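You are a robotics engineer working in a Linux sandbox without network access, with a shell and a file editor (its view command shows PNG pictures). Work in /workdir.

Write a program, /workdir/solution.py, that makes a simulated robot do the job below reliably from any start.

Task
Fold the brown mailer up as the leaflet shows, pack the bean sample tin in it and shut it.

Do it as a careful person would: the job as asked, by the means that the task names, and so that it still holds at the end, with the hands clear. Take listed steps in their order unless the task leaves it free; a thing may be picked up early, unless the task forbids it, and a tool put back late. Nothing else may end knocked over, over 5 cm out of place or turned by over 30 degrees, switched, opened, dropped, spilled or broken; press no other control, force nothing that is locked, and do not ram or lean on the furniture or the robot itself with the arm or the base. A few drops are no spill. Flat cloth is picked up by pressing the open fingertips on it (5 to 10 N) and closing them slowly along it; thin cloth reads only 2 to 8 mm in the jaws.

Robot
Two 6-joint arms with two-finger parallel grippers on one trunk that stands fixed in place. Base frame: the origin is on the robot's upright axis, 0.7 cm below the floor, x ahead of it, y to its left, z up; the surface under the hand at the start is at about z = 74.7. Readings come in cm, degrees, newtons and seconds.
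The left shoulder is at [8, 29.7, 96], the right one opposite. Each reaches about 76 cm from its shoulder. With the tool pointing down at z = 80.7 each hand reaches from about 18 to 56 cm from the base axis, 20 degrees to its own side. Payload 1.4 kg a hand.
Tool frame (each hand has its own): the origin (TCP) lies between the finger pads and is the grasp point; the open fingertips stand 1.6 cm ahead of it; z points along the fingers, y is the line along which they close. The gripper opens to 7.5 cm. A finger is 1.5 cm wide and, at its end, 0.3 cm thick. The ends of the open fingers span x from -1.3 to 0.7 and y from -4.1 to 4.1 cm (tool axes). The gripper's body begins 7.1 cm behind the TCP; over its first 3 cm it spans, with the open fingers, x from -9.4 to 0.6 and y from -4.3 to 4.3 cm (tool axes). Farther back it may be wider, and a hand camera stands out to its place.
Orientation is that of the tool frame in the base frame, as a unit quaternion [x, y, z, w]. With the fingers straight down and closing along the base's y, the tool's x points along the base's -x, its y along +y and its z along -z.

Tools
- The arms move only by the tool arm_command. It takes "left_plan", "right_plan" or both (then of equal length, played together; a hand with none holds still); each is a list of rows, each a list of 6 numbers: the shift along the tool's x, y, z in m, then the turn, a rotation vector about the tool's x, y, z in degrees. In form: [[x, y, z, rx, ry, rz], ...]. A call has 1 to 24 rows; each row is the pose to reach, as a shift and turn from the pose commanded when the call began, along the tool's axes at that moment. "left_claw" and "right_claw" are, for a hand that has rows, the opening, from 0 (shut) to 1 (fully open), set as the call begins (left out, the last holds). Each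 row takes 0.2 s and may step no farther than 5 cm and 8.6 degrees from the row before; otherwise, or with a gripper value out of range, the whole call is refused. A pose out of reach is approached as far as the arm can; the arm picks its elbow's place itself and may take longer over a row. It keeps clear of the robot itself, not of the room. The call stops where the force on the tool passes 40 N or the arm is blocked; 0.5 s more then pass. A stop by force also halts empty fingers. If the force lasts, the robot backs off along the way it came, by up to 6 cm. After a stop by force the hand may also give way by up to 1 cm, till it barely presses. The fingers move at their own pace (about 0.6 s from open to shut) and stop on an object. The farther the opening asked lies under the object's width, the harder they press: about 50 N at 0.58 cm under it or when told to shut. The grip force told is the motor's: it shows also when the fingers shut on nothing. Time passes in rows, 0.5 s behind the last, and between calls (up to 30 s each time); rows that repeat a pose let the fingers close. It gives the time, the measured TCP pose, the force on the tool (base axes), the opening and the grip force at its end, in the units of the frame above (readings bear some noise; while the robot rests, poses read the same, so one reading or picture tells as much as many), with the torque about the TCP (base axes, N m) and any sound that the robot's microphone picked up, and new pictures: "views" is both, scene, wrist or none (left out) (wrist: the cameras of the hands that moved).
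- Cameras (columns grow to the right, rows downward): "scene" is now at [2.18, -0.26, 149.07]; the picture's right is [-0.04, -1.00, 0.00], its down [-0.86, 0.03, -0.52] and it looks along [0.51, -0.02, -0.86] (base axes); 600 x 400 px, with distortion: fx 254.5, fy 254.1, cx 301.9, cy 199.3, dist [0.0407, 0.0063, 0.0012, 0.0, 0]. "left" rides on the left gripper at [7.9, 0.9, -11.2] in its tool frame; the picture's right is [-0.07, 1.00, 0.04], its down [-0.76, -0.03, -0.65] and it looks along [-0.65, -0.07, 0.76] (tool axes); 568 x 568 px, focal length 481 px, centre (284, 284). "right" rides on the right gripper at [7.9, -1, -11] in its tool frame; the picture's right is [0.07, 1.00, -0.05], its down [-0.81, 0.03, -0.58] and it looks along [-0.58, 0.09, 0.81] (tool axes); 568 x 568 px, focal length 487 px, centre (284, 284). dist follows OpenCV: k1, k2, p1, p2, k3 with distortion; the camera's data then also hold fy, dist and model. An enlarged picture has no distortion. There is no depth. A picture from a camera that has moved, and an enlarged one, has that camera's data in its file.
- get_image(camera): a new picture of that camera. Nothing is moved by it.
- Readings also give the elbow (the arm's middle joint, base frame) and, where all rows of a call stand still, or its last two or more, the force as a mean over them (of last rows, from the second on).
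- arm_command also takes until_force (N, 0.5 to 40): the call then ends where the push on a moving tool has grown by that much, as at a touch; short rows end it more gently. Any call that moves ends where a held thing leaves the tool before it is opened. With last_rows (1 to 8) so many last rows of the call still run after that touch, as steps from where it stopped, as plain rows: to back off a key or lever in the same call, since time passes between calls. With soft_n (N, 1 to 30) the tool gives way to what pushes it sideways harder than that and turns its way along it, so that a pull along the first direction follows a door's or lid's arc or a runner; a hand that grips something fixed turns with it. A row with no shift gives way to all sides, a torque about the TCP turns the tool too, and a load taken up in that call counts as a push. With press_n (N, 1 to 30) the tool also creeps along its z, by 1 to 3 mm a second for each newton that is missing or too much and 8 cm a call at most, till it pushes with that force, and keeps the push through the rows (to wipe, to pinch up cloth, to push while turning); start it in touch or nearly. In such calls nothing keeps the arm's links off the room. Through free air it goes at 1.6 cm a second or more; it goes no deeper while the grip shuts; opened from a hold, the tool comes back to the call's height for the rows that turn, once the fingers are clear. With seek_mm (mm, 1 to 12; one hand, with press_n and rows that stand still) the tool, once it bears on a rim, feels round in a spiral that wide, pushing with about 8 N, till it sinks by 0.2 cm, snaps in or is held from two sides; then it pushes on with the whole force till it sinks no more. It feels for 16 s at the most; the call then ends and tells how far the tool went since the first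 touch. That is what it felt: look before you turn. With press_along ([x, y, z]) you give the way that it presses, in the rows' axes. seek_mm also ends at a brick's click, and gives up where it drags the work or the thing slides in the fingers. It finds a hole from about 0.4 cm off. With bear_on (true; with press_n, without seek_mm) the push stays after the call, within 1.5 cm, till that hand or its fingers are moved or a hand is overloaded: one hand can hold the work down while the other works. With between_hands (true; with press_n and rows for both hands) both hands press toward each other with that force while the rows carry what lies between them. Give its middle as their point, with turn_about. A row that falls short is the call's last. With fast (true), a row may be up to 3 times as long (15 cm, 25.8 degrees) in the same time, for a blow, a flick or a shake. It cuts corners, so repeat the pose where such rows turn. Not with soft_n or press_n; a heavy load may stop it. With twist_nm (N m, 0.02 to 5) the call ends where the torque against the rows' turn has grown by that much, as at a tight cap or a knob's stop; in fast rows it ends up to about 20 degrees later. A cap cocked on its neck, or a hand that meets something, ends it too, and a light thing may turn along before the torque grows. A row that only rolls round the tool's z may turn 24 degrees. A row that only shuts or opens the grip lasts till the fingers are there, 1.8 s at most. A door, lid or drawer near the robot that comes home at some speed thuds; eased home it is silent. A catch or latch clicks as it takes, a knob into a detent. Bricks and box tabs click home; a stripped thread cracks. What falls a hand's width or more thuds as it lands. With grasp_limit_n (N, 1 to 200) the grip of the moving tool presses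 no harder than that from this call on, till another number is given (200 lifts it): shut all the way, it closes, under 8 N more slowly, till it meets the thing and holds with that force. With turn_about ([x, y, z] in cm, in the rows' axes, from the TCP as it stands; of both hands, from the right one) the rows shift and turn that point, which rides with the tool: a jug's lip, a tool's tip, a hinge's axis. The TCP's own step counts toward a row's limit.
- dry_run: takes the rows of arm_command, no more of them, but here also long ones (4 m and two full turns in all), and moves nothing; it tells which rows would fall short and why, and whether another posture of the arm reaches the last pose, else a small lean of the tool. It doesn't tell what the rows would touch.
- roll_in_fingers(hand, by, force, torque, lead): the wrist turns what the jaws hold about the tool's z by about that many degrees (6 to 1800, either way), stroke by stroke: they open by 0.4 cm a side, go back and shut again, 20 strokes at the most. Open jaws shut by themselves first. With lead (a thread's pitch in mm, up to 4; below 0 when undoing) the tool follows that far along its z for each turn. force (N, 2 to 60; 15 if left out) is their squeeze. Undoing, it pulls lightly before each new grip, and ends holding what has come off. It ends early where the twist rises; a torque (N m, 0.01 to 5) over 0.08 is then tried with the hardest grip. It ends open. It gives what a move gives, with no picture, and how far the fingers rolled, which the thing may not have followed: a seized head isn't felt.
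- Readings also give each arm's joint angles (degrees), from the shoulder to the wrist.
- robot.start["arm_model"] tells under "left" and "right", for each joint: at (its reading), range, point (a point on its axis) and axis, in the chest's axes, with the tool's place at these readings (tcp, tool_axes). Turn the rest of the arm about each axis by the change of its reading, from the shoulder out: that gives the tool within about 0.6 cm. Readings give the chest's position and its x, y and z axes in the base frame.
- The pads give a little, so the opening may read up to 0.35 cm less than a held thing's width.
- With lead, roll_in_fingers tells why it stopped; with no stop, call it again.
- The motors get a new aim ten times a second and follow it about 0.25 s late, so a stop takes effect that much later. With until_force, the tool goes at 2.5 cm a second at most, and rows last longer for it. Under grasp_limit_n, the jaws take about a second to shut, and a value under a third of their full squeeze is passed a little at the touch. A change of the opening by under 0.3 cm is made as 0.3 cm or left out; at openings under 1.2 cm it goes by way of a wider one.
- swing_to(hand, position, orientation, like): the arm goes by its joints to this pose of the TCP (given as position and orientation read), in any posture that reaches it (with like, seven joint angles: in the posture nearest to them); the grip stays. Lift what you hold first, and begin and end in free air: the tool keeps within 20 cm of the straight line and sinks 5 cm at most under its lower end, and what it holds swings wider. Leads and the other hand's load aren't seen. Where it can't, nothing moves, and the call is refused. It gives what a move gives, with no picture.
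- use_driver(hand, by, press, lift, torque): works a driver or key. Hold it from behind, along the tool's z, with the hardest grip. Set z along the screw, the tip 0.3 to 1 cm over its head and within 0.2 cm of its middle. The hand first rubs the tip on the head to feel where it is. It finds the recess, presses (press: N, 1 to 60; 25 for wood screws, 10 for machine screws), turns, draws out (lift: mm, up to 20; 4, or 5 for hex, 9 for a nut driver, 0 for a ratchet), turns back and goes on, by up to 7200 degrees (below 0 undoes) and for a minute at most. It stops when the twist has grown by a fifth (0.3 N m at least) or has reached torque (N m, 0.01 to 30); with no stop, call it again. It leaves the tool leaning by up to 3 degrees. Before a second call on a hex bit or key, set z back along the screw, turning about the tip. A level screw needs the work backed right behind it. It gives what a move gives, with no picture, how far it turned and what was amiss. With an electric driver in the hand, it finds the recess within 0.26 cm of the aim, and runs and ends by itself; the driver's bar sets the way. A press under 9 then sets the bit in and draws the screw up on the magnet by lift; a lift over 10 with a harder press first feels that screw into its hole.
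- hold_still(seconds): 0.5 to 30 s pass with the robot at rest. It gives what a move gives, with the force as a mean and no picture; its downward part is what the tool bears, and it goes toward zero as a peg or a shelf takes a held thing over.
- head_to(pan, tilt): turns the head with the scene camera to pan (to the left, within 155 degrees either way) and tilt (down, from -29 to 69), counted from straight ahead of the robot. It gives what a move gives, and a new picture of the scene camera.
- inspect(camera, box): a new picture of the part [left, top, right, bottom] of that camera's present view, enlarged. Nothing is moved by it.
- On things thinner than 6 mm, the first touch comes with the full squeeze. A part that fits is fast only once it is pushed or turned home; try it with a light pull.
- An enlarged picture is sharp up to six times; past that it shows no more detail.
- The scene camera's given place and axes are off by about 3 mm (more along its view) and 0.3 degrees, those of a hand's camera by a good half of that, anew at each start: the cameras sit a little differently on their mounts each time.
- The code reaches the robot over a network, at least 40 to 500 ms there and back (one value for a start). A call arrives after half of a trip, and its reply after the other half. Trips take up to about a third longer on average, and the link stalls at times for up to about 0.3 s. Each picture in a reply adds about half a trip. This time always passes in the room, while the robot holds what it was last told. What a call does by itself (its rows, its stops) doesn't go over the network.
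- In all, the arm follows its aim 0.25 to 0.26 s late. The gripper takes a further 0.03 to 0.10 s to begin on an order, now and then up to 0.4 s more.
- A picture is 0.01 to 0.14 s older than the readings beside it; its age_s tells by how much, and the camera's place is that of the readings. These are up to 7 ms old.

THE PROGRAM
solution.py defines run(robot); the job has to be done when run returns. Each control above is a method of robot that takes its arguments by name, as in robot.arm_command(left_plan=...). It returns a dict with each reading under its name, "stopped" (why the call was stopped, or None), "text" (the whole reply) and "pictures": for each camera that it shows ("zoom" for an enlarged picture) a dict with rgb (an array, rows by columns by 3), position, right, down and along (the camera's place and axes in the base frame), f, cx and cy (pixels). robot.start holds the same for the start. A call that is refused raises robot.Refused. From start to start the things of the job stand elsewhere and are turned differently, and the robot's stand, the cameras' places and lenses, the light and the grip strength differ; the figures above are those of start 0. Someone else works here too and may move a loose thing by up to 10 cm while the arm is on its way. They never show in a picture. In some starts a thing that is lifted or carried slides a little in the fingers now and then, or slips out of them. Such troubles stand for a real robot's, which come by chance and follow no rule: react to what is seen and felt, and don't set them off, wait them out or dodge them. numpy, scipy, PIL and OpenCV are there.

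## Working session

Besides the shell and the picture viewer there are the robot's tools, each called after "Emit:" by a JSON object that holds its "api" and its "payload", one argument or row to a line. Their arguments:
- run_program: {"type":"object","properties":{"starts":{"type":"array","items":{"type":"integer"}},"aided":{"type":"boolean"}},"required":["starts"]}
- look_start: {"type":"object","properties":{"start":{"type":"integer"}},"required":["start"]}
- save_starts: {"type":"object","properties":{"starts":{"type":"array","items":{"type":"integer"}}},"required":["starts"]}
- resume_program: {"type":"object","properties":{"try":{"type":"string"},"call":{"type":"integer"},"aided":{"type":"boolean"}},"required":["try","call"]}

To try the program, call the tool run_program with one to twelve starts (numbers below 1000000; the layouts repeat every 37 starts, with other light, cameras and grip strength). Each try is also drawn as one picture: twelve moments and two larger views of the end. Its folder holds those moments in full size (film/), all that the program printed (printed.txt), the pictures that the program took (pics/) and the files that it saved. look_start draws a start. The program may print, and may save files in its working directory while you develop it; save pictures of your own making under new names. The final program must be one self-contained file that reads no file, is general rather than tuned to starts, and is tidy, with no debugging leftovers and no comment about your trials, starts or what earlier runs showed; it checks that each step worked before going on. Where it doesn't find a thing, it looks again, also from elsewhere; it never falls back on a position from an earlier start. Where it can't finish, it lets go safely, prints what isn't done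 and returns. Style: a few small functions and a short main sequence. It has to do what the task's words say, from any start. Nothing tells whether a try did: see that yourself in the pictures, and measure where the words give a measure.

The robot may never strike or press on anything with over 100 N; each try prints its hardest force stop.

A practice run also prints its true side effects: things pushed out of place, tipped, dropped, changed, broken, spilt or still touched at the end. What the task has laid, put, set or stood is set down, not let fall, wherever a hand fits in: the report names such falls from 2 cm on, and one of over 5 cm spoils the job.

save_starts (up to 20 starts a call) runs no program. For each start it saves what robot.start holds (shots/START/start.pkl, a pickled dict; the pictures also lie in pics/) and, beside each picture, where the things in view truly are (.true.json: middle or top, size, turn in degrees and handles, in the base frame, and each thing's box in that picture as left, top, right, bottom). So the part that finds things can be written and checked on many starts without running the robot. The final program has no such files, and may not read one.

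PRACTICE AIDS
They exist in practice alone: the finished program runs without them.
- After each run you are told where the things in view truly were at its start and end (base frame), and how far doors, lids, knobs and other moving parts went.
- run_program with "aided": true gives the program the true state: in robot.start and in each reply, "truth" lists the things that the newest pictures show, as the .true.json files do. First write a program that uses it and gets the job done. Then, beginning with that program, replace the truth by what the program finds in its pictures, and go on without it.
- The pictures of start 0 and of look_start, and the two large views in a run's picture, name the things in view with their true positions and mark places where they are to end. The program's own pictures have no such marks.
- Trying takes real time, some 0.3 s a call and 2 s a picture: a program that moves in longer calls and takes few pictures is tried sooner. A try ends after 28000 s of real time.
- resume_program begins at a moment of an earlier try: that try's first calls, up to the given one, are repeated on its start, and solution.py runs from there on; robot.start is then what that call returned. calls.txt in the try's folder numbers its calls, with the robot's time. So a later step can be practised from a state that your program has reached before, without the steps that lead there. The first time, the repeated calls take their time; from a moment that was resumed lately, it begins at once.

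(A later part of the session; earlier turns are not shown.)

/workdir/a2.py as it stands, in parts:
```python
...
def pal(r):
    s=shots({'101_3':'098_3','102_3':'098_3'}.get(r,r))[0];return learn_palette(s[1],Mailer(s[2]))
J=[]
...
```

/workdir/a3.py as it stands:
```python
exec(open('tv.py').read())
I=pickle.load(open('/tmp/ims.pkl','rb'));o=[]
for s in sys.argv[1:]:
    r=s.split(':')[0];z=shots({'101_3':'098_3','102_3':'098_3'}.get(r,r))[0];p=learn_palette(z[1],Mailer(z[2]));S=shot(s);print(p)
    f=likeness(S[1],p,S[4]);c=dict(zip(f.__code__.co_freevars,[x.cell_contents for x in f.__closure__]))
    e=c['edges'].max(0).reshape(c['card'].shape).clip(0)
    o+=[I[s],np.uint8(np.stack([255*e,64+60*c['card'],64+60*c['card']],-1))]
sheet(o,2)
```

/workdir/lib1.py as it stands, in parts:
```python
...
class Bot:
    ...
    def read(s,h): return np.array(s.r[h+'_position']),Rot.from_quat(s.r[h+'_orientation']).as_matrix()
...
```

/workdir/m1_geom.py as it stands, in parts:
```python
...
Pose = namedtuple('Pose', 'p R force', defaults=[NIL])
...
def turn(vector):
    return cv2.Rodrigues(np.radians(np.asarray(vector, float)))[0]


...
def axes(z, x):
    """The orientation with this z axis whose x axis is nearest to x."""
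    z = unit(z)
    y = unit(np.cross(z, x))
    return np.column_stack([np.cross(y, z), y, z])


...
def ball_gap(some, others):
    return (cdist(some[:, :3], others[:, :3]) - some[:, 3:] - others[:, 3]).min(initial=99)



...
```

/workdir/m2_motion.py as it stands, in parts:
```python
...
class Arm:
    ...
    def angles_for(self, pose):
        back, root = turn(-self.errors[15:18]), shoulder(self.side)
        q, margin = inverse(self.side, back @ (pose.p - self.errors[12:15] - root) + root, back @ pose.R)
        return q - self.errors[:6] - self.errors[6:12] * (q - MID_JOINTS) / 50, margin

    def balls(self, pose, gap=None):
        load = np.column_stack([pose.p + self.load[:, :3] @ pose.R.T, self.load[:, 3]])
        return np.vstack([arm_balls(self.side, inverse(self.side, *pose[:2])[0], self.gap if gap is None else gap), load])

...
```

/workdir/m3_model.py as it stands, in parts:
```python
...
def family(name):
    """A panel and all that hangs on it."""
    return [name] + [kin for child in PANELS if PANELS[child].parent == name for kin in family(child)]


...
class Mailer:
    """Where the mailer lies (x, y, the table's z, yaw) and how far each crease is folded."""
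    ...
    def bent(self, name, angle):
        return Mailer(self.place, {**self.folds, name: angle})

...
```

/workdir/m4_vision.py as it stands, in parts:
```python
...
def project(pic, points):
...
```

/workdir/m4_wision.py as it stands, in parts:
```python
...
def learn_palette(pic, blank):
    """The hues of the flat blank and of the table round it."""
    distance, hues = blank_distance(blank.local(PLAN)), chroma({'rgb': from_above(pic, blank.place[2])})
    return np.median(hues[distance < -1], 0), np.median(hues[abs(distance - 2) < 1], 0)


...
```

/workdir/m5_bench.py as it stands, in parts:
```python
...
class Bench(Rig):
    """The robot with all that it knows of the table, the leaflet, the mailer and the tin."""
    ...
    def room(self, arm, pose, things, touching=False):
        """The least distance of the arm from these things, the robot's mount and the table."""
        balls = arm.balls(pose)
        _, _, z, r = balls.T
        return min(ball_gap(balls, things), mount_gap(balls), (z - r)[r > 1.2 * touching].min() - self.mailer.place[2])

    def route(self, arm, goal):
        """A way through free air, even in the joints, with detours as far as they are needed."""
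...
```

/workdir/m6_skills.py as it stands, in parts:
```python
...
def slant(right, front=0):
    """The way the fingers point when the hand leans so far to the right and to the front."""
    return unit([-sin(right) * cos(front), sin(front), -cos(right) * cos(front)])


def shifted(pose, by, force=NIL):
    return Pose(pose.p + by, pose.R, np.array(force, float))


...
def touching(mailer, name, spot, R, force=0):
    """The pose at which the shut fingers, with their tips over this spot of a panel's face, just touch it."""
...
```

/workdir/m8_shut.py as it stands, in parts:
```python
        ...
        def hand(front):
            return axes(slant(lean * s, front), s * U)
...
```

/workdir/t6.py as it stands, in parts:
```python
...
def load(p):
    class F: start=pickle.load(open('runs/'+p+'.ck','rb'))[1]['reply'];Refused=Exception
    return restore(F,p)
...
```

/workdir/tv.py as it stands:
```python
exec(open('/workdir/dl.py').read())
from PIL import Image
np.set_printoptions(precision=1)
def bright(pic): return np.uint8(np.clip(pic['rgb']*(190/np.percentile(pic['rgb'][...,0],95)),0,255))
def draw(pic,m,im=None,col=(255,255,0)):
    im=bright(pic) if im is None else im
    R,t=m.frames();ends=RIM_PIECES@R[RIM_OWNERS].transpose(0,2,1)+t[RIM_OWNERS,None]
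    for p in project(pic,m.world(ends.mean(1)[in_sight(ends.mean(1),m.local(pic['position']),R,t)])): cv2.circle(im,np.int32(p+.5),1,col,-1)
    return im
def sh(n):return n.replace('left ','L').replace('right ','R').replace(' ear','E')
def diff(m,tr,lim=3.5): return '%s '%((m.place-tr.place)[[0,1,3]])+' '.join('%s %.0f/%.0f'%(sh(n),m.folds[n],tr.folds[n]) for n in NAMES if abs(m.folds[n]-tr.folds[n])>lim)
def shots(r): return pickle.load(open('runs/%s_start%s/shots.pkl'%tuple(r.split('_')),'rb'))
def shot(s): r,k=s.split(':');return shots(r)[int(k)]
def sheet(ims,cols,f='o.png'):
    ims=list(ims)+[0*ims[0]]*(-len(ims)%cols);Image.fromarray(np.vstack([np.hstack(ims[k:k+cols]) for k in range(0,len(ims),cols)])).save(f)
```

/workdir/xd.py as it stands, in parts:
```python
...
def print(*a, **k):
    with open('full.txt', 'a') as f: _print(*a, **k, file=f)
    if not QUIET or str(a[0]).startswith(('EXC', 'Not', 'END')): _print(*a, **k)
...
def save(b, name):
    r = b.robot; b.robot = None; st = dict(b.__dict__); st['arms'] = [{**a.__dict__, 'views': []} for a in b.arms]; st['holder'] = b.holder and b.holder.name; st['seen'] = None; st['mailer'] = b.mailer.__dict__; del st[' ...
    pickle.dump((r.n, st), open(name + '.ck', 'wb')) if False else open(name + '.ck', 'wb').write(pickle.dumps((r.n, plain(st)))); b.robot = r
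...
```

```bash
cd /workdir && grep -n '>>' runs/103_start{1,2,6,10,16}/full.txt | grep -v heard | cut -c1-230 | awk -F: '{c[$1]++; if (c[$1]<7) print}'; sed -n '569,575p' runs/103_start2/calls.txt | cut -c1-300; grep -n -B8 -A3 'leant' runs/103_start2/full.txt | cut -c1-200 | head -40; ls runs/103_start2/pics | tail -60 | head -12; ls runs/103_start2/film
```

```text
runs/103_start1/full.txt:6:  >> stopped in row 13 (left hand): the force on the tool passed its limit at 40 N (the readings are from after the stop); the commanded pose is now the measured one
runs/103_start1/full.txt:52:  >> right hand out of reach, approached as far as the arm can: row 1 (row 1: the arm can't take that pose from this posture; short by 1.9 cm and 0.0 degrees)
runs/103_start1/full.txt:56:  >> right hand out of reach, approached as far as the arm can: row 10 (row 10: joint 4 at its end (1 is at the shoulder); short by 0.6 cm and 0.0 degrees)
runs/103_start2/full.txt:6:  >> stopped in row 15 (left hand): the force on the tool passed its limit at 74 N (the readings are from after the stop); the commanded pose is now the measured one
runs/103_start2/full.txt:18:  >> stopped in row 3 (left hand): the force on the tool passed its limit at 40 N (the readings are from after the stop); the commanded pose is now the measured one
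runs/103_start2/full.txt:237:  >> the left forearm leant on something, up to 10 N
runs/103_start2/full.txt:238:  >> stopped in row 24 (left hand): the arm was blocked; the commanded pose is now the measured one
runs/103_start10/full.txt:9:  >> left hand out of reach, approached as far as the arm can: row 3 (row 3: joint 3 at its end (1 is at the shoulder); short by 2.3 cm and 2.0 degrees)
runs/103_start10/full.txt:11:  >> left hand out of reach, approached as far as the arm can: row 6 (row 6: joint 3 at its end (1 is at the shoulder); short by 3.3 cm and 2.0 degrees)
runs/103_start10/full.txt:13:  >> left hand out of reach, approached as far as the arm can: row 5 (row 5: joint 3 at its end (1 is at the shoulder); short by 2.0 cm and 1.0 degrees)
runs/103_start10/full.txt:15:  >> left hand out of reach, approached as far as the arm can: row 4 (row 4: joint 3 at its end (1 is at the shoulder); short by 3.0 cm and 2.0 degrees)
runs/103_start10/full.txt:21:  >> left hand out of reach, approached as far as the arm can: row 3 (row 3: joint 3 at its end (1 is at the shoulder); short by 1.2 cm and 2.0 degrees)
runs/103_start10/full.txt:23:  >> left hand out of reach, approached as far as the arm can: row 4 (row 4: joint 3 at its end (1 is at the shoulder); short by 2.0 cm and 1.0 degrees)
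569 1434.7 s arm_command
570 1434.8 s inspect
571 1438.1 s arm_command
572 1443.7 s arm_command
573 1445.1 s arm_command
574 1447.5 s arm_command
575 1449.3 s arm_command
229-   558 off 2.97 91.2 87.8 89.6 90.2 89.1 clicks 2
230-  LOOK 15 moved [0.2 0.3 1.1] Rtop=90 Rinner=89 LbackE=93 LfrontE=89  | vision [-0.  -0.  -0.1] 
231-## 563 lock the left wall 1758s
232-## 563 fold the left outer 1758s
233-## 563 hold the side 1758s
234-   568 pinched 0.86 r tip [10.5 -0.8  2.8] err [-0.   0.5  0.3] m56 MOVED [ 0.1  0.2  0.1 -0.6] tilt 1 front=90 
235-   569 side 0.86 r tip [10.4 -1.2  2.6] err [-0.1  0.1  0.1] m56 MOVED [ 0.2  0.1  0.1 -0.8] tilt 1 
236-  LOOK 16 moved [ 0.2  0.1 -0.8]  | vision [ 0.1 -0.1  0. ] 
237:  >> the left forearm leant on something, up to 10 N
238-  >> stopped in row 24 (left hand): the arm was blocked; the commanded pose is now the measured one
239-Trying to fold the left outer: the left hand was stopped on its way
240-  LOOK 17 moved [2.6 2.  1.8]  | vision [-0.1 -0.1  0.2] 
652_zoom.json
652_zoom.png
665_zoom.json
665_zoom.png
677_zoom.json
677_zoom.png
690_zoom.json
690_zoom.png
704_zoom.json
704_zoom.png
715_zoom.json
715_zoom.png
00_0s.png
01_72s.png
02_192s.png
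03_303s.png
04_449s.png
05_673s.png
06_929s.png
07_1435s.png
08_1677s.png
09_1959s.png
10_2409s.png
11_2576s.png
```

View /workdir/runs/103_start2/film.png

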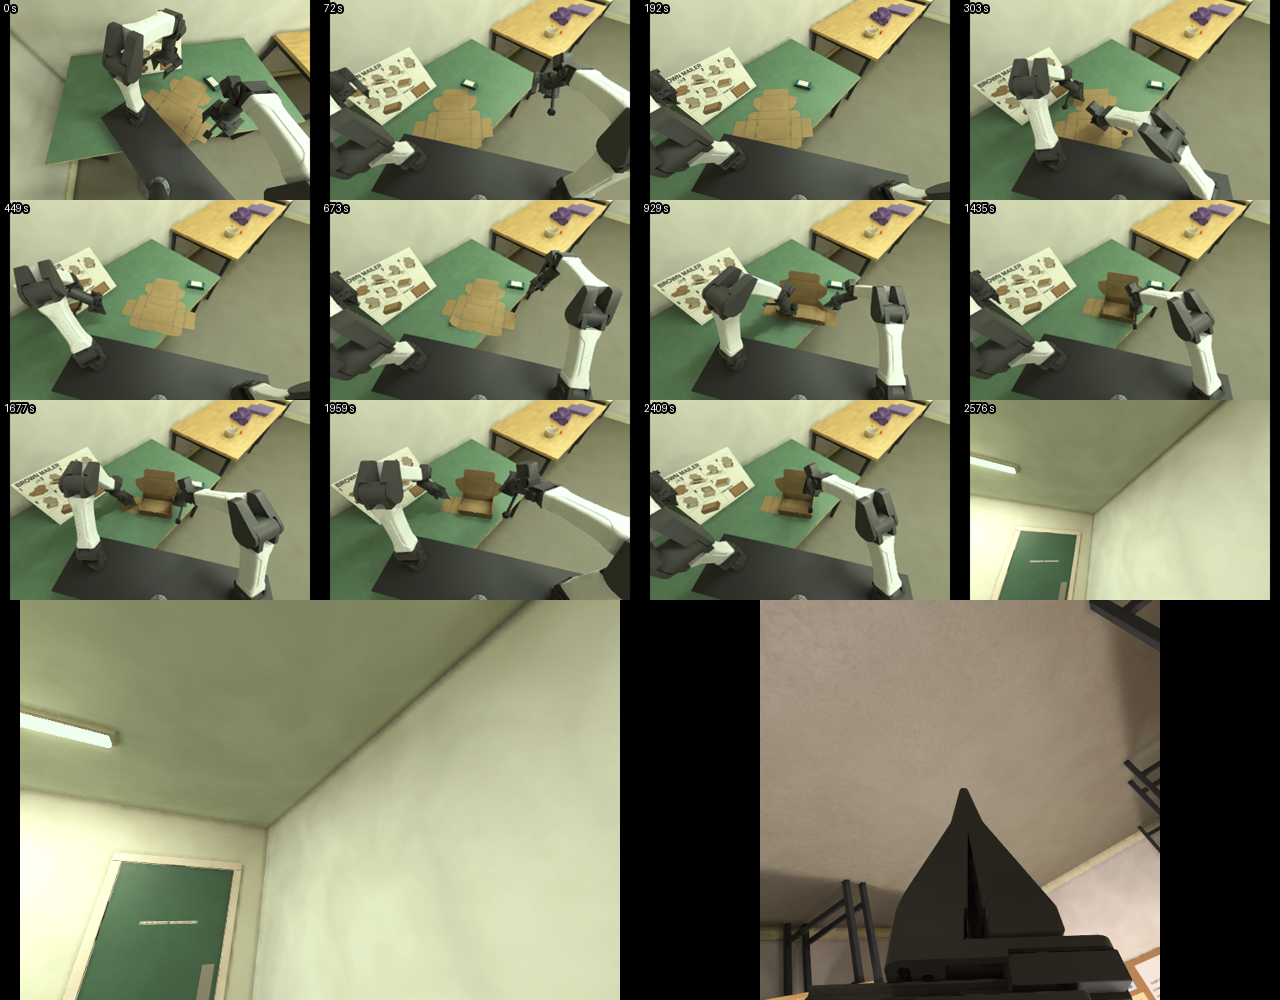

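```bash
cd /workdir && cat dl.py; cat > q.py <<'EOF'
exec(open('/workdir/dl.py').read())
import json,glob
np.set_printoptions(precision=1)
for s in range(20):
    for f in glob.glob('shots/%d/pics/*.true.json'%s):
        T=json.load(open(f));T=T if isinstance(T,list) else T.get('things',T)
        l=[t for t in T if 'leaflet' in t['name']]
        if l: print(s,{k:v for k,v in l[0].items() if k not in('name','box')});break
EOF
python q.py; grep -h station runs/103_start*/full.txt runs/098_start*/full.txt | cut -c1-150
```

```text
import glob,time,pickle,os,sys
os.chdir('/workdir')
for f in sorted(glob.glob('m[1-9]_*.py')): exec(compile(open(f).read(),f,'exec'))
np.set_printoptions(precision=2,suppress=True,linewidth=200)
START=pickle.load(open('shots/0/start.pkl','rb'))
class Fake: start=START
17 {'centre': [57.4, 48.3, 87.6], 'size': [42.0, 19.3, 26.5], 'yaw': -42.0, 'tilt': 0, 'foot_top_z': [74.4, 100.9]}
station [ 42.    9.   73.3 -90. ] blank [ 41.5  20.1  73.3 -22. ] tin [ 70.1   0.9  73.3 115.6] edge 48 21
station [ 42.    8.   73.7 -90. ] blank [ 42.9   8.1  73.7 -47.8] tin [ 70.5   3.7  73.7 148. ] edge 48 21
station [ 41.    2.   74.7 -90. ] blank [ 29.8   5.6  74.7 -39.1] tin [ 62.6   8.2  74.7 148.9] edge 51 13
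station [ 41.    3.   74.6 -90. ] blank [ 33.8   5.1  74.6 -52.4] tin [ 59.3  -2.2  74.6 128.7] edge 58 11
station [ 41.    2.   74.9 -90. ] blank [ 42.2  17.9  74.9 -93. ] tin [ 52.8 -17.8  74.9   6.9] edge 13 24
station [ 41.    8.   73.9 -90. ] blank [ 29.8  18.1  73.9 -29.9] tin [66.8 13.6 73.9 26.2] edge 59 15
station [ 41.    2.   74.3 -90. ] blank [ 32.3  12.5  74.3 -45. ] tin [64.9 18.2 74.3 38.9] edge 55 11
station [ 41.   10.   74.5 -90. ] blank [ 27.6  22.8  74.5 -75. ] tin [63.4 21.9 74.5 78.2] edge 58 17
station [ 41.    2.   73.6 -90. ] blank [ 30.3   8.3  73.6 -46.1] tin [ 61.4 -13.   73.6   4.8] edge 40 12
station [ 41.    2.   73.8 -90. ] blank [ 44.6  -1.   73.8 -54.8] tin [ 63.6 -27.2  73.8 135. ] edge 36 20
station [ 41.   -2.   73.8 -90. ] blank [ 33.1  15.2  73.8 -83.1] tin [ 50.1 -12.4  73.8 118.4] edge 12 13
station [ 41.    2.   73.5 -90. ] blank [ 30.9  15.2  73.5 -63.6] tin [65.7  3.3 73.5 35.5] edge 48 13
station [ 41.    2.   74.8 -90. ] blank [ 40.8  19.5  74.8 -98.5] tin [ 40.4 -21.8  74.8 160.9] edge -7 24
station [ 42.    9.   73.3 -90. ] blank [ 41.5  20.1  73.3 -22. ] tin [ 70.1   0.9  73.3 115.5] edge 48 21
station [ 42.    8.   73.7 -90. ] blank [ 42.9   8.1  73.7 -47.8] tin [ 70.5   3.7  73.7 147.9] edge 48 21
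station [ 41.    2.   73.4 -90. ] blank [ 44.1   1.1  73.4 -33.6] tin [ 72.2 -33.6  73.4   7.9] edge 36 20
station [ 41.    8.   73.9 -90. ] blank [ 29.8  18.1  73.9 -29.9] tin [66.7 13.6 73.9 26.6] edge 59 15
station [ 41.   10.   74.5 -90. ] blank [ 27.6  22.9  74.5 -75.1] tin [63.4 21.9 74.5 78.2] edge 58 17
station [ 41.   1.  75. -90.] blank [ 37.4  -1.2  75.  -86.5] tin [ 57.2 -26.3  75.  155.8] edge 30 17
station [ 41.    2.   74.5 -90. ] blank [ 34.6  10.6  74.5 -18.5] tin [ 58.1 -18.2  74.5  91.5] edge 44 12
```

```bash
cd /workdir && cat > ld.py <<'EOF'
# offline: load a checkpoint ->  b=load('103_start2/c563')
exec(open('/workdir/dl.py').read())
np.set_printoptions(precision=1)
def load(path):
    n,st=pickle.load(open('runs/'+path+'.ck','rb'));b=Bench(Fake)
    for a,d in zip(b.arms,st.pop('arms')): a.__dict__.update({k:Pose(*v[1:]) if isinstance(v,tuple) else v for k,v in d.items()})
    b.mailer.__dict__.update(st.pop('mailer'));del st['robot'];b.__dict__.update(st)
    if b.grip is not None: b.grip=Pose(*b.grip[1:]);b.holder=getattr(b,b.holder)
    return b
EOF
cat > q.py <<'EOF'
exec(open('/workdir/ld.py').read())
b=load('103_start2/c563');arm=b.left;s=-1;m=b.mailer;outer,strip,inner=family('left outer')
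R=axes(slant(52*s,15),-V)
w0=touching(m.bent(outer,12).bent(inner,14),inner,(21*s,-2,0),R,1.7)[0];goal=m.hand(shifted(w0,6*s*U+Z))
c=np.array([43.9,66.2,87.4]);Rl=turn(-28*Z)
L=np.array([[*(c+Rl@[u,t*9.65,t*13.25]),.2] for u in np.linspace(-21,21,43) for t in np.linspace(-1,1,33)])
print(m.place,goal.p,arm.angles_for(goal),b.room(arm,goal,b.fence))
way=b.route(arm,goal)
for k,p in enumerate(way):
    B=arm.balls(p);G=cdist(B[:,:3],L[:,:3])-B[:,3:]
    if k%2==0 or k>len(way)-3:print(k,arm.angles_for(p)[0],'fence %.1f true %.1f'%(ball_gap(B,b.fence),G.min()),G.min(1).argmin(),len(B),L[G.min(0).argmin()], B[-3:,2]-B[-3:,3]-m.place[2])
from PIL import Image
im=b.wide['rgb'].copy();im=cv2.resize(im,None,fx=2,fy=2)
for p in project(b.wide,L[::7,:3]):cv2.circle(im,np.int32(2*p),1,(255,0,0),-1)
for p in project(b.wide,b.fence[:,:3]):cv2.circle(im,np.int32(2*p),1,(0,0,255),-1)
for p in project(b.wide,B[:,:3]):cv2.circle(im,np.int32(2*p),2,(255,255,0),-1)
Image.fromarray(im).save('o.png')
EOF
python q.py
```

```text
[ 42.4  10.2  74.5 -89.2] [40.1 37.6 76.6] (array([-35.2,  54.5,  90.3,  53.8,  37.1, -36.8]), np.float64(33.90977958809332)) -0.08167486635443133
0 [-58.9 -11.7  94.1  71.7  87.7  -1.8] fence 23.0 true 29.2 0 48 [31.2 74.3 89.1  0.2] [50.3 52.2 48.6]
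2 [-56.9  -5.9  93.8  70.2  83.3  -4.9] fence 19.7 true 26.6 12 48 [34.7 78.6 96.5  0.2] [48.9 50.4 46.2]
4 [-54.8  -0.2  93.5  68.6  78.9  -7.9] fence 16.8 true 23.5 12 48 [37.  76.7 95.7  0.2] [47.2 48.2 43.5]
6 [-52.8   5.6  93.1  67.1  74.5 -10.9] fence 14.1 true 20.6 12 48 [39.1 74.2 94.   0.2] [45.2 45.7 40.6]
8 [-50.7  11.4  92.8  65.5  70.1 -14. ] fence 11.8 true 18.0 12 48 [40.6 72.7 93.2  0.2] [43.  43.  37.4]
10 [-48.6  17.1  92.5  64.   65.7 -17. ] fence 9.9 true 15.7 12 48 [42.4 69.7 90.7  0.2] [40.4 40.  33.9]
12 [-46.6  22.9  92.1  62.4  61.3 -20.1] fence 8.2 true 13.7 34 48 [43.  68.7 89.9  0.2] [37.7 36.7 30.3]
14 [-44.5  28.6  91.8  60.9  56.9 -23.1] fence 6.4 true 11.7 34 48 [45.1 66.3 88.2  0.2] [34.7 33.3 26.5]
16 [-42.4  34.4  91.5  59.3  52.5 -26.1] fence 4.1 true 10.1 34 48 [46.  63.7 85.7  0.2] [31.5 29.7 22.5]
18 [-40.4  40.1  91.1  57.7  48.1 -29.2] fence 2.6 true 8.0 47 48 [45.6 67.3 89.9  0.2] [28.2 25.9 18.5]
20 [-38.3  45.9  90.8  56.2  43.7 -32.2] fence 1.0 true 6.0 47 48 [46.3 64.3 86.6  0.2] [24.8 22.1 14.4]
22 [-36.3  51.6  90.5  54.6  39.3 -35.3] fence 0.1 true 4.2 47 48 [46.3 62.2 84.1  0.2] [21.3 18.2 10.2]
23 [-35.2  54.5  90.3  53.8  37.1 -36.8] fence -0.1 true 3.5 47 48 [46.6 60.7 82.4  0.2] [19.5 16.2  8.2]
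```

View /workdir/o.png

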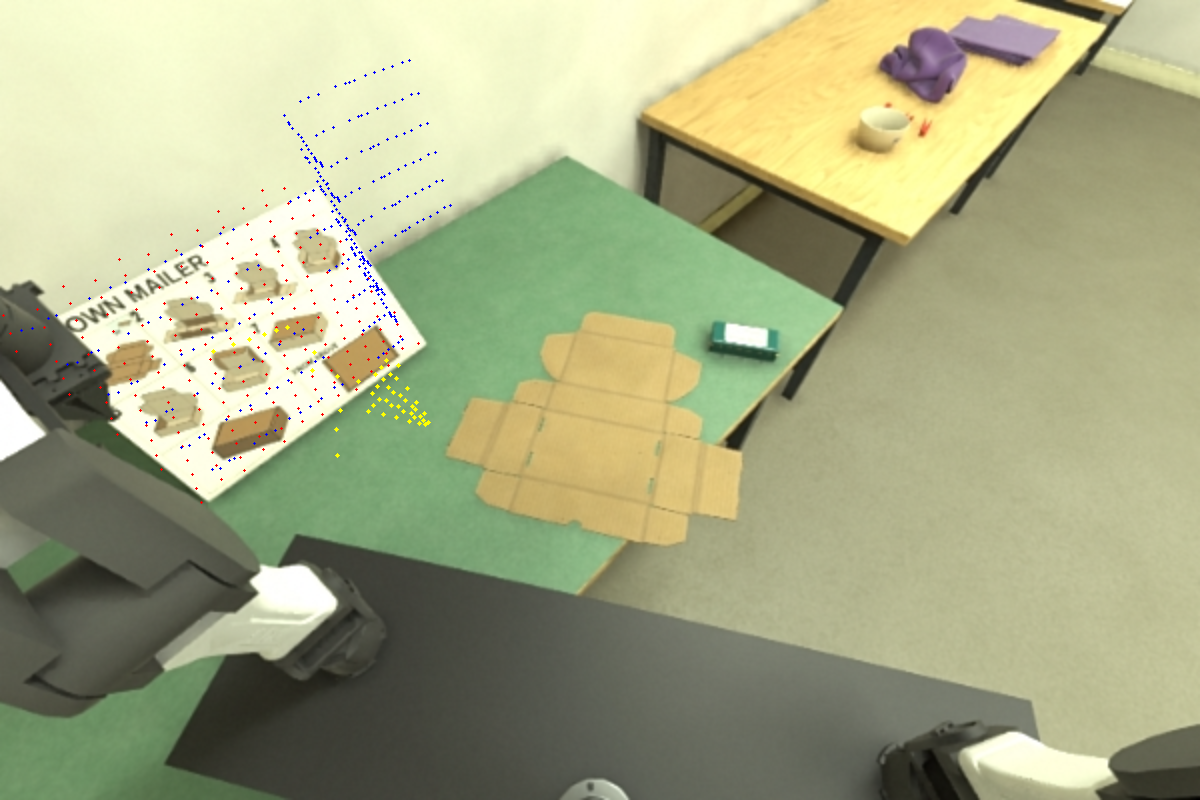

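```bash
cd /workdir && for s in 1 2 10 16 19; do echo == $s; sed -n '/^station/,/turn the mailer/p' runs/103_start$s/full.txt | sed 's/out of reach, approached as far as the arm can//; s/(the readings.*//; s/  */ /g' | head -17| cut -c1-150; done; for s in 1 6; do echo == $s; VI=1 ./ft 103 $s 'fold the front' 'xxx' | head -30; done
```

```text
== 1
station [ 42. 9. 73.3 -90. ] blank [ 41.5 20.1 73.3 -22. ] tin [ 70.1 0.9 73.3 115.6] edge 48 21
## 50 slide the tin aside 70s
 slide left [70.1 0.9 76.7] [ 63. -10.9 76.7] [-0.4 0.7 -0.5] 0.9 2.9
 >> stopped in row 13 (left hand): the force on the tool passed its limit at 40 N 
Trying to slide the tin aside: a hand was stopped while it slid something
## 71 slide the tin aside 97s
 slide right [68.2 -3. 76.7] [ 60. -16. 76.7] [-0.1 0.7 -0.7] 1.3 3.4
## 88 turn the mailer to face the robot 120s
== 2
station [ 41. 10. 74.5 -90. ] blank [ 27.6 22.8 74.5 -75. ] tin [63.4 21.9 74.5 78.2] edge 58 17
## 52 slide the tin aside 78s
 slide left [63.4 21.9 77.9] [66.6 -3.2 77.9] [-0.1 0.7 -0.7] 1.3 0.1
 >> stopped in row 15 (left hand): the force on the tool passed its limit at 74 N 
Trying to slide the tin aside: a hand was stopped while it slid something
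## 66 slide the tin aside 98s
 slide left [64.3 17.5 77.9] [66.9 -4.5 77.9] [-0.1 0.7 -0.7] 1.1 1.9
 LIMIT left [ 37.3 91.3 20.1 34.4 97.1 -65.4]
 LIMIT left [ 37.2 88.9 20.5 30.1 94.7 -66.6]
 LIMIT left [ 36.6 88.9 20.5 29.4 96.1 -66.9]
 LIMIT left [ 35.7 88.8 20.4 28.9 97.9 -67.2]
 LIMIT left [ 34.7 88.8 20.3 28.3 99.4 -67.5]
 LIMIT left [ 35. 88.5 20.1 26.5 98. -67.8]
 LIMIT left [ 35.1 88.5 20.1 26.3 97.6 -67.8]
 LIMIT left [ 35.7 80.3 20.1 32.9 100.9 -67.5]
 >> stopped in row 3 (left hand): the force on the tool passed its limit at 40 N 
Trying to slide the tin aside: a hand was stopped while it slid something
== 10
station [ 42. 8. 73.7 -90. ] blank [ 42.9 8.1 73.7 -47.8] tin [ 70.5 3.7 73.7 148. ] edge 48 21
## 52 slide the tin aside 78s
 slide left [70.5 3.7 77.1] [69.7 -5.8 77.1] [-0.4 -0.7 -0.5] 0.9 -0.2
## 70 slide the tin aside 103s
 slide left [70.6 0.4 77.1] [72.2 -5.8 77.1] [-0.1 -0.8 -0.5] 0.9 1.2
 LIMIT left [26. 88.6 20.4 5.4 89.1 84. ]
 >> left hand : row 3 (row 3: joint 3 at its end (1 is at the shoulder); short by 2.3 cm and 2.0 degrees)
Trying to slide the tin aside: the left hand was stopped on its way
 >> left hand : row 6 (row 6: joint 3 at its end (1 is at the shoulder); short by 3.3 cm and 2.0 degrees)
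While letting go: the left hand was stopped on its way
 >> left hand : row 5 (row 5: joint 3 at its end (1 is at the shoulder); short by 2.0 cm and 1.0 degrees)
While letting go: the left hand was stopped on its way
 >> left hand : row 4 (row 4: joint 3 at its end (1 is at the shoulder); short by 3.0 cm and 2.0 degrees)
While letting go: the left hand was stopped on its way
## 89 slide the tin aside 126s
 slide right [71.2 -3.4 77.1] [ 60. -20. 77.1] [-0.1 0.7 -0.7] 1.0 1.3
## 108 turn the mailer to face the robot 152s
== 16
station [ 41. 8. 73.9 -90. ] blank [ 29.8 18.1 73.9 -29.9] tin [66.8 13.6 73.9 26.2] edge 59 15
## 50 slide the tin aside 72s
 slide left [66.8 13.6 77.3] [66.2 -5.7 77.3] [-0.1 0.7 -0.7] 1.2 4.0
## 68 slide the tin aside 96s
 slide left [67.1 10.5 77.3] [ 66. -14. 77.3] [-0.1 -0.8 -0.5] 1.1 4.0
## 80 slide the tin aside 117s
 slide right [65.6 -9.1 77.3] [ 66. -14. 77.3] [-0.1 0.5 -0.9] 1.5 4.0
## 98 turn the mailer to face the robot 139s
== 19
station [ 41. 2. 74.3 -90. ] blank [ 32.3 12.5 74.3 -45. ] tin [64.9 18.2 74.3 38.9] edge 55 11
## 54 slide the tin aside 81s
 slide left [64.9 18.2 77.7] [62.9 -9.9 77.7] [-0.1 0.7 -0.7] 1.3 0.1
 LIMIT left [ 44.5 89.3 24.2 32.5 101.7 -59.6]
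 LIMIT left [ 44.1 86.3 24.2 25. 99.4 -61.2]
 LIMIT left [ 41.7 86.4 24.2 25.1 103.6 -61.9]
 LIMIT left [ 43. 79.4 20.8 32.9 106.1 -61.6]
 LIMIT left [ 39.6 77.2 23.3 34.9 104.1 -58.1]
## 73 slide the tin aside 108s
 slide left [64.9 13.8 77.7] [ 62.9 -11.3 77.7] [-0.1 0.7 -0.7] 1.1 2.9
 LIMIT left [ 44.9 93.5 15.6 36.4 100.1 -61.6]
 LIMIT left [ 44.7 91.5 15. 33.4 98. -62.6]
 LIMIT left [ 44.6 91.2 15.2 31.7 98.3 -62.9]
 LIMIT left [ 44.1 91.1 15.3 30.8 99.2 -63.2]
 LIMIT left [ 43.2 91. 15.4 30.4 100.7 -63.5]
 LIMIT left [ 42.1 91. 15.3 30.5 102.7 -63.8]
 LIMIT left [ 42.2 90.5 15.6 28.3 101.5 -64. ]
== 1
## 250 front 421s
 hold [2 0] [-.3 -.2 -1] [-.4 -.9 .3] -20 .4
 256 under l tip [-10.6 -11.4 .1] err [-1 -.1 .1] m35 front=4 LfrontE=60 
 265 lifted l tip [-9.9 -8.7 3.9] err [-.3 .5 -.2] m16 MOVED [0 -.6 0 1.5] front=75 LfrontE=68 
 LOOK 1 moved [.3 -.9 1.9] front=38 LfrontE=38 | vision [0 -.1 -.1] 
## 272 back 506s
 hold [8.5 10] [-.7 -.2 -.7] [.7 -.2 -.7] -18 -.2
 279 around l tip [-4 -8.8 2] err [0 .1 -.1] m14 front=29 
 280 pinched .22 l tip [-3.9 -8 2.7] err [.1 .1 .1] m16 MOVED [0 0 .1 .1] tilt 1 front=58 
 287 top l tip [-4.1 6.2 16.1] err [-.1 .1 -0] m3 MOVED [6.1 .2 6.7 -.5] tilt 84 front=21 back=84 
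 LIMIT left [10.4 57.1 42.8 88 43.4 -73.1]
 LIMIT right [12.6 70.5 15.6 86.5 42.2 -74.2]
 >> right hand : row 1 (row 1: the arm can't take that pose from this posture; short by 1.9 cm and .0 degrees)
Trying to back: the right hand was stopped
 LIMIT right [20.1 79.1 20.9 71.2 42.5 -62.8]
 LIMIT right [20 81.3 15.1 78.2 41.5 -65.1]
 >> right hand : row 10 (row 10: joint 4 at its end (1 is at the shoulder); short by .6 cm and .0 degrees)
 LIMIT right [12.9 65.8 19.4 85 45.1 -65.3]
 LOOK 2 moved [-25.6 49.1 153.2] front=26 back=34 | vision [57.8 -79 -207.4] front 54/26
 LOOK 3 moved [-57.8 79 207.4] | vision [83.8 -99.5 -192.4] front 34/26 Router 78/1
 LOOK 4 moved [-83.8 99.5 192.4] | vision [83.2 -99.6 -195.4] front 34/26 back 46/34 Router 75/1 Louter 26/0
## 300 turn the mailer to face the robot 667s
 drag [42 9 73.3 -90] [7 0 .3] [-7 0 .3] -817
Trying to turn the mailer to face the robot: the left hand finds no free way
 LOOK 5 moved [-83.2 99.6 195.4] | vision [83.2 -99.6 -195.7] front 34/26 back 46/34 Router 75/1 Louter 26/0
## 301 turn the mailer to face the robot 683s
 drag [42 9 73.3 -90] [7 0 .3] [-7 0 .3] -817
Trying to turn the mailer to face the robot: the left hand finds no free way
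 LOOK 6 moved [-83.2 99.6 195.7] | vision [83.2 -99.6 -195.7] front 34/26 back 46/34 Router 75/1 Louter 26/0
 plan lid [99 99 99 99 99 99 99 99 99] [(-15, 30, -120), (-15, 30, -120), (-15, 30, -120)]
== 6
## 252 front 481s
 hold [0 0] [-.3 -.2 -1] [0 -1 .2] -24 1.0
 257 under l tip [-10.5 -11.3 -0] err [-.9 0 -0] m34 front=4 LfrontE=59 
 266 lifted l tip [-10 -9.2 3.8] err [-.4 .1 -.3] m30 MOVED [-.2 -.3 0 1.5] front=73 LfrontE=69 
 LOOK 1 moved [-.2 -.3 1.5] front=38 LfrontE=39 | vision [.1 0 0] 
## 273 back 566s
 hold [6 10] [-.7 -.2 -.7] [.7 -.2 -.7] -18 .2
 280 around l tip [-4.1 -8.7 2.1] err [-.1 .1 -0] m20 front=29 
 281 pinched .21 l tip [-4 -7.8 2.9] err [0 .3 .3] m22 MOVED [-.1 -.1 .2 .3] tilt 1 front=58 
 288 top l tip [-4 5.4 15.6] err [0 -.6 -.5] m12 MOVED [5.7 .4 6.7 -.8] tilt 81 front=27 back=81 
 LIMIT right [11.9 69.5 29.9 87.4 46 -81.3]
 LOOK 2 moved [.9 .3 -.6] front=42 back=30 | vision [-.9 -.3 .6] front 67/42 back 0/30 Louter 10/0
## 300 back 697s
 hold [8.5 10] [-.7 -.2 -.7] [.7 -.2 -.7] -18 -.5
 307 around l tip [-3.9 -7.2 3.1] err [.1 .3 .2] m40 front=31 back=0 
 308 pinched .00 l tip [-4 -6.4 3.1] err [0 .5 .1] m42 MOVED [-.1 .2 .6 -.5] tilt 5 back=5 
Trying to back: the card is not in the left fingers
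 LOOK 3 moved [0 .2 -.5] | vision [-.3 -.2 .2] front 50/32 back 1/7 Louter 10/0
## 316 back 755s
 hold [6 10] [-.7 -.2 -.7] [.7 -.2 -.7] -18 .1
 323 around l tip [-3.8 -7.6 3.1] err [.2 .7 .5] m26 front=17 back=0 
 324 pinched .00 l tip [-4 -7.4 2.9] err [0 .3 .1] m27 MOVED [.2 .2 .4 -.2] tilt 4 front=32 back=4 
Trying to back: the card is not in the left fingers
 LOOK 4 moved [.2 .2 -.4] | vision [-.4 -.2 .4] front 48/32 lid -4/0 Louter 10/1
Trying to raise the front and back wall: could not back
 LOOK 5 moved [.4 .2 -.4] | vision [-.4 -.2 .4] front 48/32 lid -4/0 Louter 10/1
## 333 raise the front and back wall 852s
## 333 back 852s
 hold [8.5 10] [-.7 -.2 -.7] [.7 -.2 -.7] -18 -.1
 340 around l tip [-3.7 -7.8 3] err [.3 .6 .5] m24 MOVED [.3 .2 0 -.2] front=13 back=0 
```

```bash
cd /workdir && VI=1 ./ft 103 16 'right wing' | cut -c1-200; for s in 5 7; do VI=1 ./ft 103 $s 'right wing' | grep 'LOOK\|top\|push'; done; python - <<'EOF'
s=open('/workdir/a2.py').read()
s=s.replace("s=shots({'101_3':'098_3','102_3':'098_3'}.get(r,r))[0];return learn_palette(s[1],Mailer(s[2]))","s=shots({'101_3':'098_3','102_3':'098_3'}.get(r,r))[0];return s[1].get('palette') or learn_palette(s[1],Mailer(s[2]))")
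open('/workdir/a2.py','w').write(s)
s=open('/workdir/a3.py').read()
s=s.replace("p=learn_palette(","p=z[1].get('palette') or learn_palette(")
open('/workdir/a3.py','w').write(s)
EOF
OMP_NUM_THREADS=1 python a2.py true 103_6:1:2 && python a3.py 103_6:1 103_6:2
```

```text
## 626 right wing 1942s
 plan right wing [1.5 1.1 .7 .4 .3 .2 .2 .1 .1 0 0 0 .7 2.5] [(75, 15, -40), (75, 15, -40), (60, 60, -60)]
 hold [-2 -.5] [.2 .4 -.9] [.1 -.9 -.4] -20 1.0
 648 top r tip [5.8 7.2 12.3] err [.1 .2 0] m20 back=87 Rwing=166 
 LOOK 20 moved [0 0 .3] back=89 lid=-4 Rwing=93 | vision [0 -.1 -.3] Rwing 98/93
## 655 left wing 2027s
 plan left wing [1.5 1.1 .8 .5 .4 .3 .2 .2 .1 .1 .1 0 .3 2.2] [(60, 15, 40), (60, 15, 40), (45, 60, 100)]
 hold [2 -.5] [-.2 .4 -.9] [.4 -.8 -.5] -20 1.0
 675 top l tip [-5.9 6.8 12.1] err [-.2 .3 -.1] m25 back=87 lid=-8 Lwing=167 
 LOOK 21 moved [0 .1 .1] back=89 lid=-2 Lwing=93 | vision [0 -.1 -.1] Rwing 98/93
## 681 tuck 2111s
## 681 hold the ridge 2111s
 683 ridge l tip [-9.9 .9 6.1] err [.2 -.6 -.4] m58 Ltop=95 Linner=86 
 LOOK 22 moved [0 .1 .3] | vision [0 -.1 -.3] Rwing 98/93
 689 pinched .21 r tip [7 7.2 21.8] err [.2 -.1 -.4] m18 
 691 top r tip [7.2 6.3 19.3] err [.4 .2 0] m9 back=88 lid=-6 tuck=95 
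 LOOK 23 moved [0 .1 .5] back=89 lid=-2 tuck=49 | vision [0 -.1 -.5] Rwing 98/93
## 697 lid 2174s
 plan tuck [.5 .4 .3 .2 .1 .1 .7 1.7] [(15, 30, -20), (15, 30, -20), (15, 30, -20)]
 709 top r tip [.2 -8.1 9.7] err [.2 -.3 -.2] m51 back=91 lid=58 tuck=80 
 LOOK 24 moved [0 .2 .3] lid=30 tuck=49 | vision [0 -.1 -0] tuck 55/49 Rwing 98/93
## 713 lid 2239s
 726 push r tip [-3 -3.6 8] err [0 -.1 .2] m56 back=90 lid=76 tuck=105 Lwing=100 
 727 push r tip [-3 -4 7.4] err [0 0 .1] m42 lid=84 tuck=95 Lwing=110 
 728 push r tip [-3.1 -4 7.4] err [-.1 1.1 .8] m36 
 729 push r tip [-3.1 -4.1 7.3] err [-.1 1 .7] m36 Lwing=118 
 LOOK 25 moved [0 .1 0] | vision [0 -.1 -0] tuck 88/93 Rwing 98/93 Lwing 94/120
 602 top r tip [5.9 6.8 12.1] err [.3 0 -.2] m42 back=87 Rwing=166 
 LOOK 19 moved [0 -.1 -.1] back=89 lid=-2 Rwing=93 | vision [.1 .1 .1] 
 629 top l tip [-5.7 6.2 12.2] err [0 0 -0] m19 back=87 lid=-7 Lwing=158 
 LOOK 20 moved [-.1 -.1 -.2] back=89 lid=-2 Lwing=88 | vision [0 .1 .2] 
 LOOK 21 moved [0 -.1 -.3] | vision [0 .1 .3] 
 648 top r tip [6.7 6.1 18.9] err [-.1 .1 -.3] m6 back=87 lid=-5 tuck=95 
 LOOK 22 moved [0 -.1 -.1] back=89 lid=-1 tuck=49 | vision [0 .1 .1] tuck 32/49
 660 top r tip [6.8 6.2 18.9] err [0 .2 -.4] m6 back=86 lid=-8 tuck=98 
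 LOOK 23 moved [-.1 -.1 -.3] back=89 lid=-1 tuck=53 | vision [.1 0 .3] 
 677 top r tip [-.3 -7.6 9.9] err [-.3 .1 .1] m48 back=91 lid=18 
 LOOK 24 moved [-.1 0 -.3] back=90 lid=16 tuck=44 | vision [.1 0 .3] Rwing 98/93
 694 push r tip [-3.1 -3.5 8] err [-.1 0 .1] m69 lid=75 tuck=106 
 695 push r tip [-3.2 -4 7] err [-.2 -.1 -.3] m62 front=90 back=91 lid=85 tuck=94 
 696 push r tip [-3.2 -4.1 6.7] err [-.2 1 .1] m55 lid=89 tuck=91 Ltop=93 
 697 push r tip [-3.3 -4.3 6.7] err [-.3 .8 .1] m55 
 LOOK 25 moved [0 0 -.1] | vision [-.1 0 .1] Rwing 98/93
 598 top r tip [6.1 7 11.9] err [.4 .1 -.3] m37 back=87 Rwing=164 
 LOOK 20 moved [0 0 .1] back=89 lid=-3 Rwing=91 | vision [0 .1 -.1] 
 626 top l tip [-5.8 6.6 12.3] err [-.1 .2 .1] m25 back=88 lid=-7 Lwing=161 
 LOOK 21 moved [0 -.1 -.1] back=89 lid=-2 Lwing=89 | vision [0 0 .1] 
 637 ridge r tip [10.1 1 6.3] err [0 -.5 -.3] m60 Rtop=95 Rinner=86 
 LOOK 22 moved [0 0 -0] | vision [0 0 0] 
 644 top l tip [-6.7 6.2 19] err [.1 .2 -.2] m5 back=87 lid=-6 tuck=95 
 LOOK 23 moved [0 0 -0] back=89 lid=-1 tuck=48 | vision [0 0 0] 
 661 top l tip [0 -7.9 10] err [0 -.1 -.1] m51 back=91 lid=57 tuck=79 
 LOOK 24 moved [0 0 -0] back=90 lid=30 tuck=48 | vision [0 0 -.2] 
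 678 push l tip [3.2 -3.8 7.9] err [.2 -.3 0] m65 lid=77 tuck=99 
 679 push l tip [3.2 -4 7.1] err [.2 -.1 -.3] m64 lid=86 tuck=94 
 680 push l tip [3.2 -4.1 6.8] err [.2 1 .2] m58 lid=89 tuck=91 
 681 push l tip [3.3 -4.3 6.8] err [.3 .8 .2] m58 
 LOOK 25 moved [0 0 .2] | vision [0 0 0] 
103_6:2 228.2 front 67/42 back 0/30 Louter 10/0 [-0.9 -0.3  0.6]
2 t 10.2 [-0.41 -0.13  0.31] [0.81 0.26 0.54]
(array([0.1, 0.4], dtype=float32), array([-0.3,  0. ], dtype=float32))
(array([0.1, 0.4], dtype=float32), array([-0.3,  0. ], dtype=float32))
```

View /workdir/o.png

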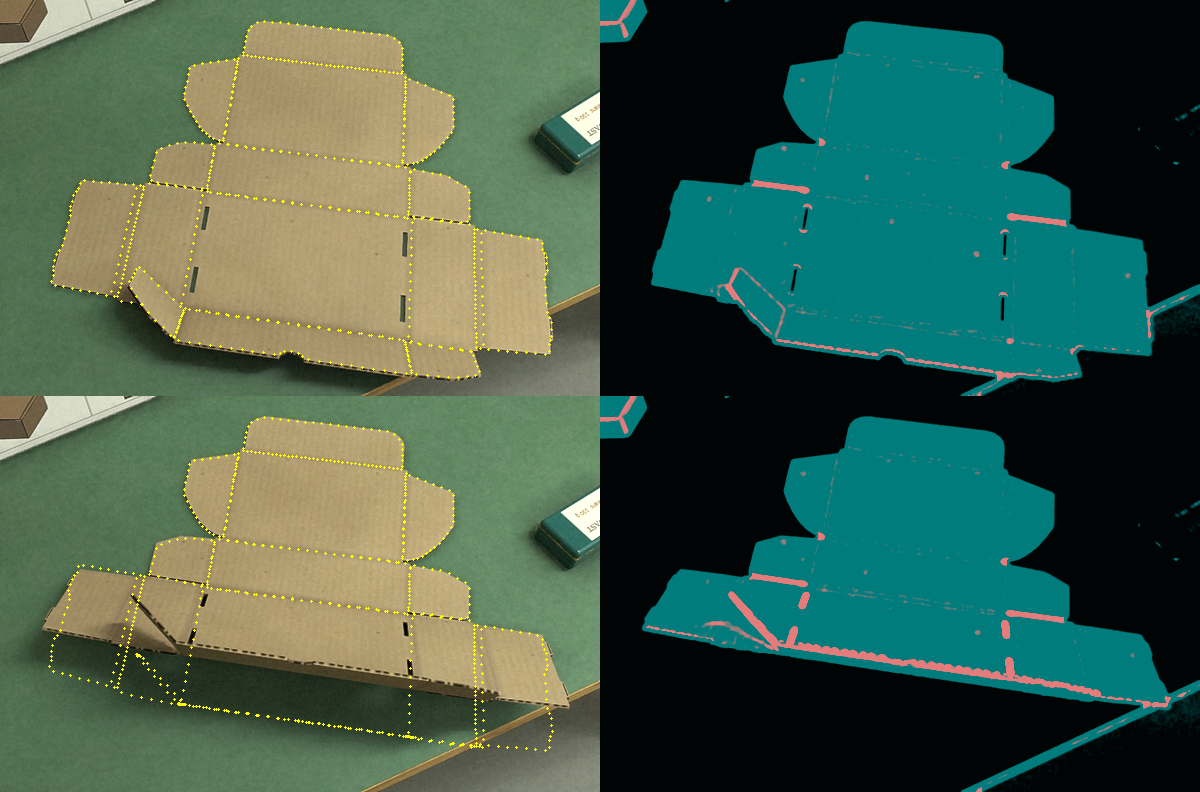

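```bash
cd /workdir && for s in 2 5 6 7 9 11 14 15 16 19; do sed -n '/## .* fold the back/,/LOOK/p' runs/103_start$s/full.txt | head -8 | grep 'pinched\|top\|LOOK' | sed 's/  */ /g; s/| vision.*//' | cut -c1-90 | tr '\n' ' '; echo; done; sed -n '287,301p' runs/103_start6/calls.txt | tr '\n' ';'; grep -h -A8 '## .* fold the back' runs/097_start8/full.txt | cut -c1-150
```

```text
 325 pinched 0.23 l tip [-4.7 -8.1 2.8] err [0.1 0.1 0.2] m9 MOVED [ 0. 0. 0. -0.7] tilt 1 
 260 pinched 0.23 l tip [-4.6 -8. 2.9] err [0.2 0.1 0.3] m20 MOVED [ 0. -0.1 0.1 0.3] tilt 
 281 pinched 0.21 l tip [-4. -7.8 2.9] err [0. 0.3 0.3] m22 MOVED [-0.1 -0.1 0.2 0.3] tilt 
 248 pinched 0.21 l tip [-4.4 -8.1 2.9] err [0.3 0.1 0.3] m24 MOVED [-0. -0.1 0. 0.3] tilt 
 249 pinched 0.23 l tip [-5.5 -8.1 3. ] err [0.2 0. 0.4] m19 MOVED [ 0. -0.1 0. 0.6] tilt  
 285 pinched 0.21 l tip [-3.7 -8. 2.7] err [0.3 0.1 0.1] m16 MOVED [-0.1 -0.2 0.2 0.4] til 
 275 pinched 0.25 l tip [-4.3 -8.1 3.2] err [0.5 0. 0.6] m14 MOVED [ 0.3 -0.3 0. 0.7] tilt 
 246 pinched 0.22 l tip [-4.5 -7.9 2.8] err [0.3 0.2 0.2] m13 MOVED [ 0. -0.1 0.1 0.3] til 
 293 pinched 0.22 l tip [-4.5 -8. 2.7] err [0.3 0.1 0.1] m9 MOVED [-0.1 -0.1 0.1 0.4] tilt 
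 345 pinched 0.23 l tip [-4.5 -8. 2.7] err [0.2 0.1 0.1] m17 MOVED [ 0. -0.1 0.1 0.3] tilt 
287 756.4 s arm_command;288 758.7 s arm_command;289 761.7 s arm_command;290 764.5 s arm_command;291 767.3 s arm_command;292 773.2 s arm_command;293 775.8 s arm_command;294 778.3 s arm_command;295 784.0 s arm_command;296 786.0 s arm_command;297 788.7 s arm_command;298 794.7 s arm_command;299 797.7 s arm_command;300 798.1 s inspect;301 815.2 s arm_command;## 253 fold the back 551s
  hold [ 8.5 10. ] [-0.5 -0.2 -0.9] [ 0.9 -0.1 -0.5] -18 0.1
   260 around l tip [-5.8 -9.1  1.9] err [-0.2  0.1 -0.1] m21 
   261 pinched 0.24 l tip [-5.5 -8.1  2.7] err [0.2 0.1 0.1] m23 front=59 
   262 ~ x[-0.1 -0.  -0. ] l tip [-5.6 -7.5  5.5] err [0.1 0.  0. ] m30 MOVED [ 0.1 -0.1  1.4  0.3] tilt 11 front=55 back=11 
   263 ~ x[-0.1  0.   0.1] l tip [-5.6 -6.4  8.1] err [ 0.  -0.1 -0.2] m39 MOVED [ 0.5 -0.   2.6  0.4] tilt 22 front=51 back=22 
   264 ~ x[-0.1  0.   0. ] l tip [-5.7 -4.6 10.9] err [0.  0.  0.1] m51 MOVED [ 1.3 -0.   4.   0.1] tilt 36 front=44 back=35 
   265 ~ x[-0.   0.  -0.1] l tip [-5.7 -2.5 13. ] err [-0.1 -0.   0.1] m55 MOVED [ 2.2  0.1  5.  -0.2] tilt 48 front=38 back=47 
   266 ~ x[ 0.1  0.  -0.2] l tip [-5.8  0.2 14.6] err [-0.1  0.   0.1] m40 MOVED [ 3.4  0.1  5.8 -0.3] tilt 60 front=33 back=60 
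--
## 280 fold the back 675s
  drag [ 41.    0.   73.4 -90. ] [-7.   0.   0.3] [14.   0.   0.3] 26
  LOOK 3 moved [ -2.9 -11.1  20.3] back=15 LfrontE=8  | vision [-0.1  0.  -0.3] RbackE 9/1 Rwing 21/1
  plan lid [99.  11.1  6.7  2.   1.3  1.   0.7  0.3  0.3  0.3  0.2] [(75, 30, -60), (60, 0, -20), (45, -15, -20)]
  hold [-16.5   0. ] [ 0.7  0.2 -0.7] [ 0.4 -0.9  0.1] -26 1.0
   305 ~ x[-0.2 -0.2 -0.1] r tip [12.2 19.8  2.2] err [0.2 0.2 0.1] m30 back=18 
   306 ~ x[-0.1 -0.  -0.7] r tip [11.9 19.5  4.9] err [-0.1 -0.1  0.7] m34 MOVED [0.1 0.1 0.9 0.6] tilt 5 back=23 Rwing=3 Louter=5 LbackE=3 
   307 ~ x[ 0.1  0.2 -0.9] r tip [11.8 16.5  8.7] err [-0.2 -0.3  0.3] m18 MOVED [0.1 0.1 1.3 0.6] tilt 6 back=39 Rwing=6 Louter=4 Ltop=3 
   308 ~ x[ 0.1  0.6 -0.3] r tip [12.  13.6 10.2] err [-0.  -0.5 -0.7] m28 MOVED [0.1 0.1 1.2 0.4] tilt 5 back=52 Rwing=8 Louter=3 Ltop=3 
```

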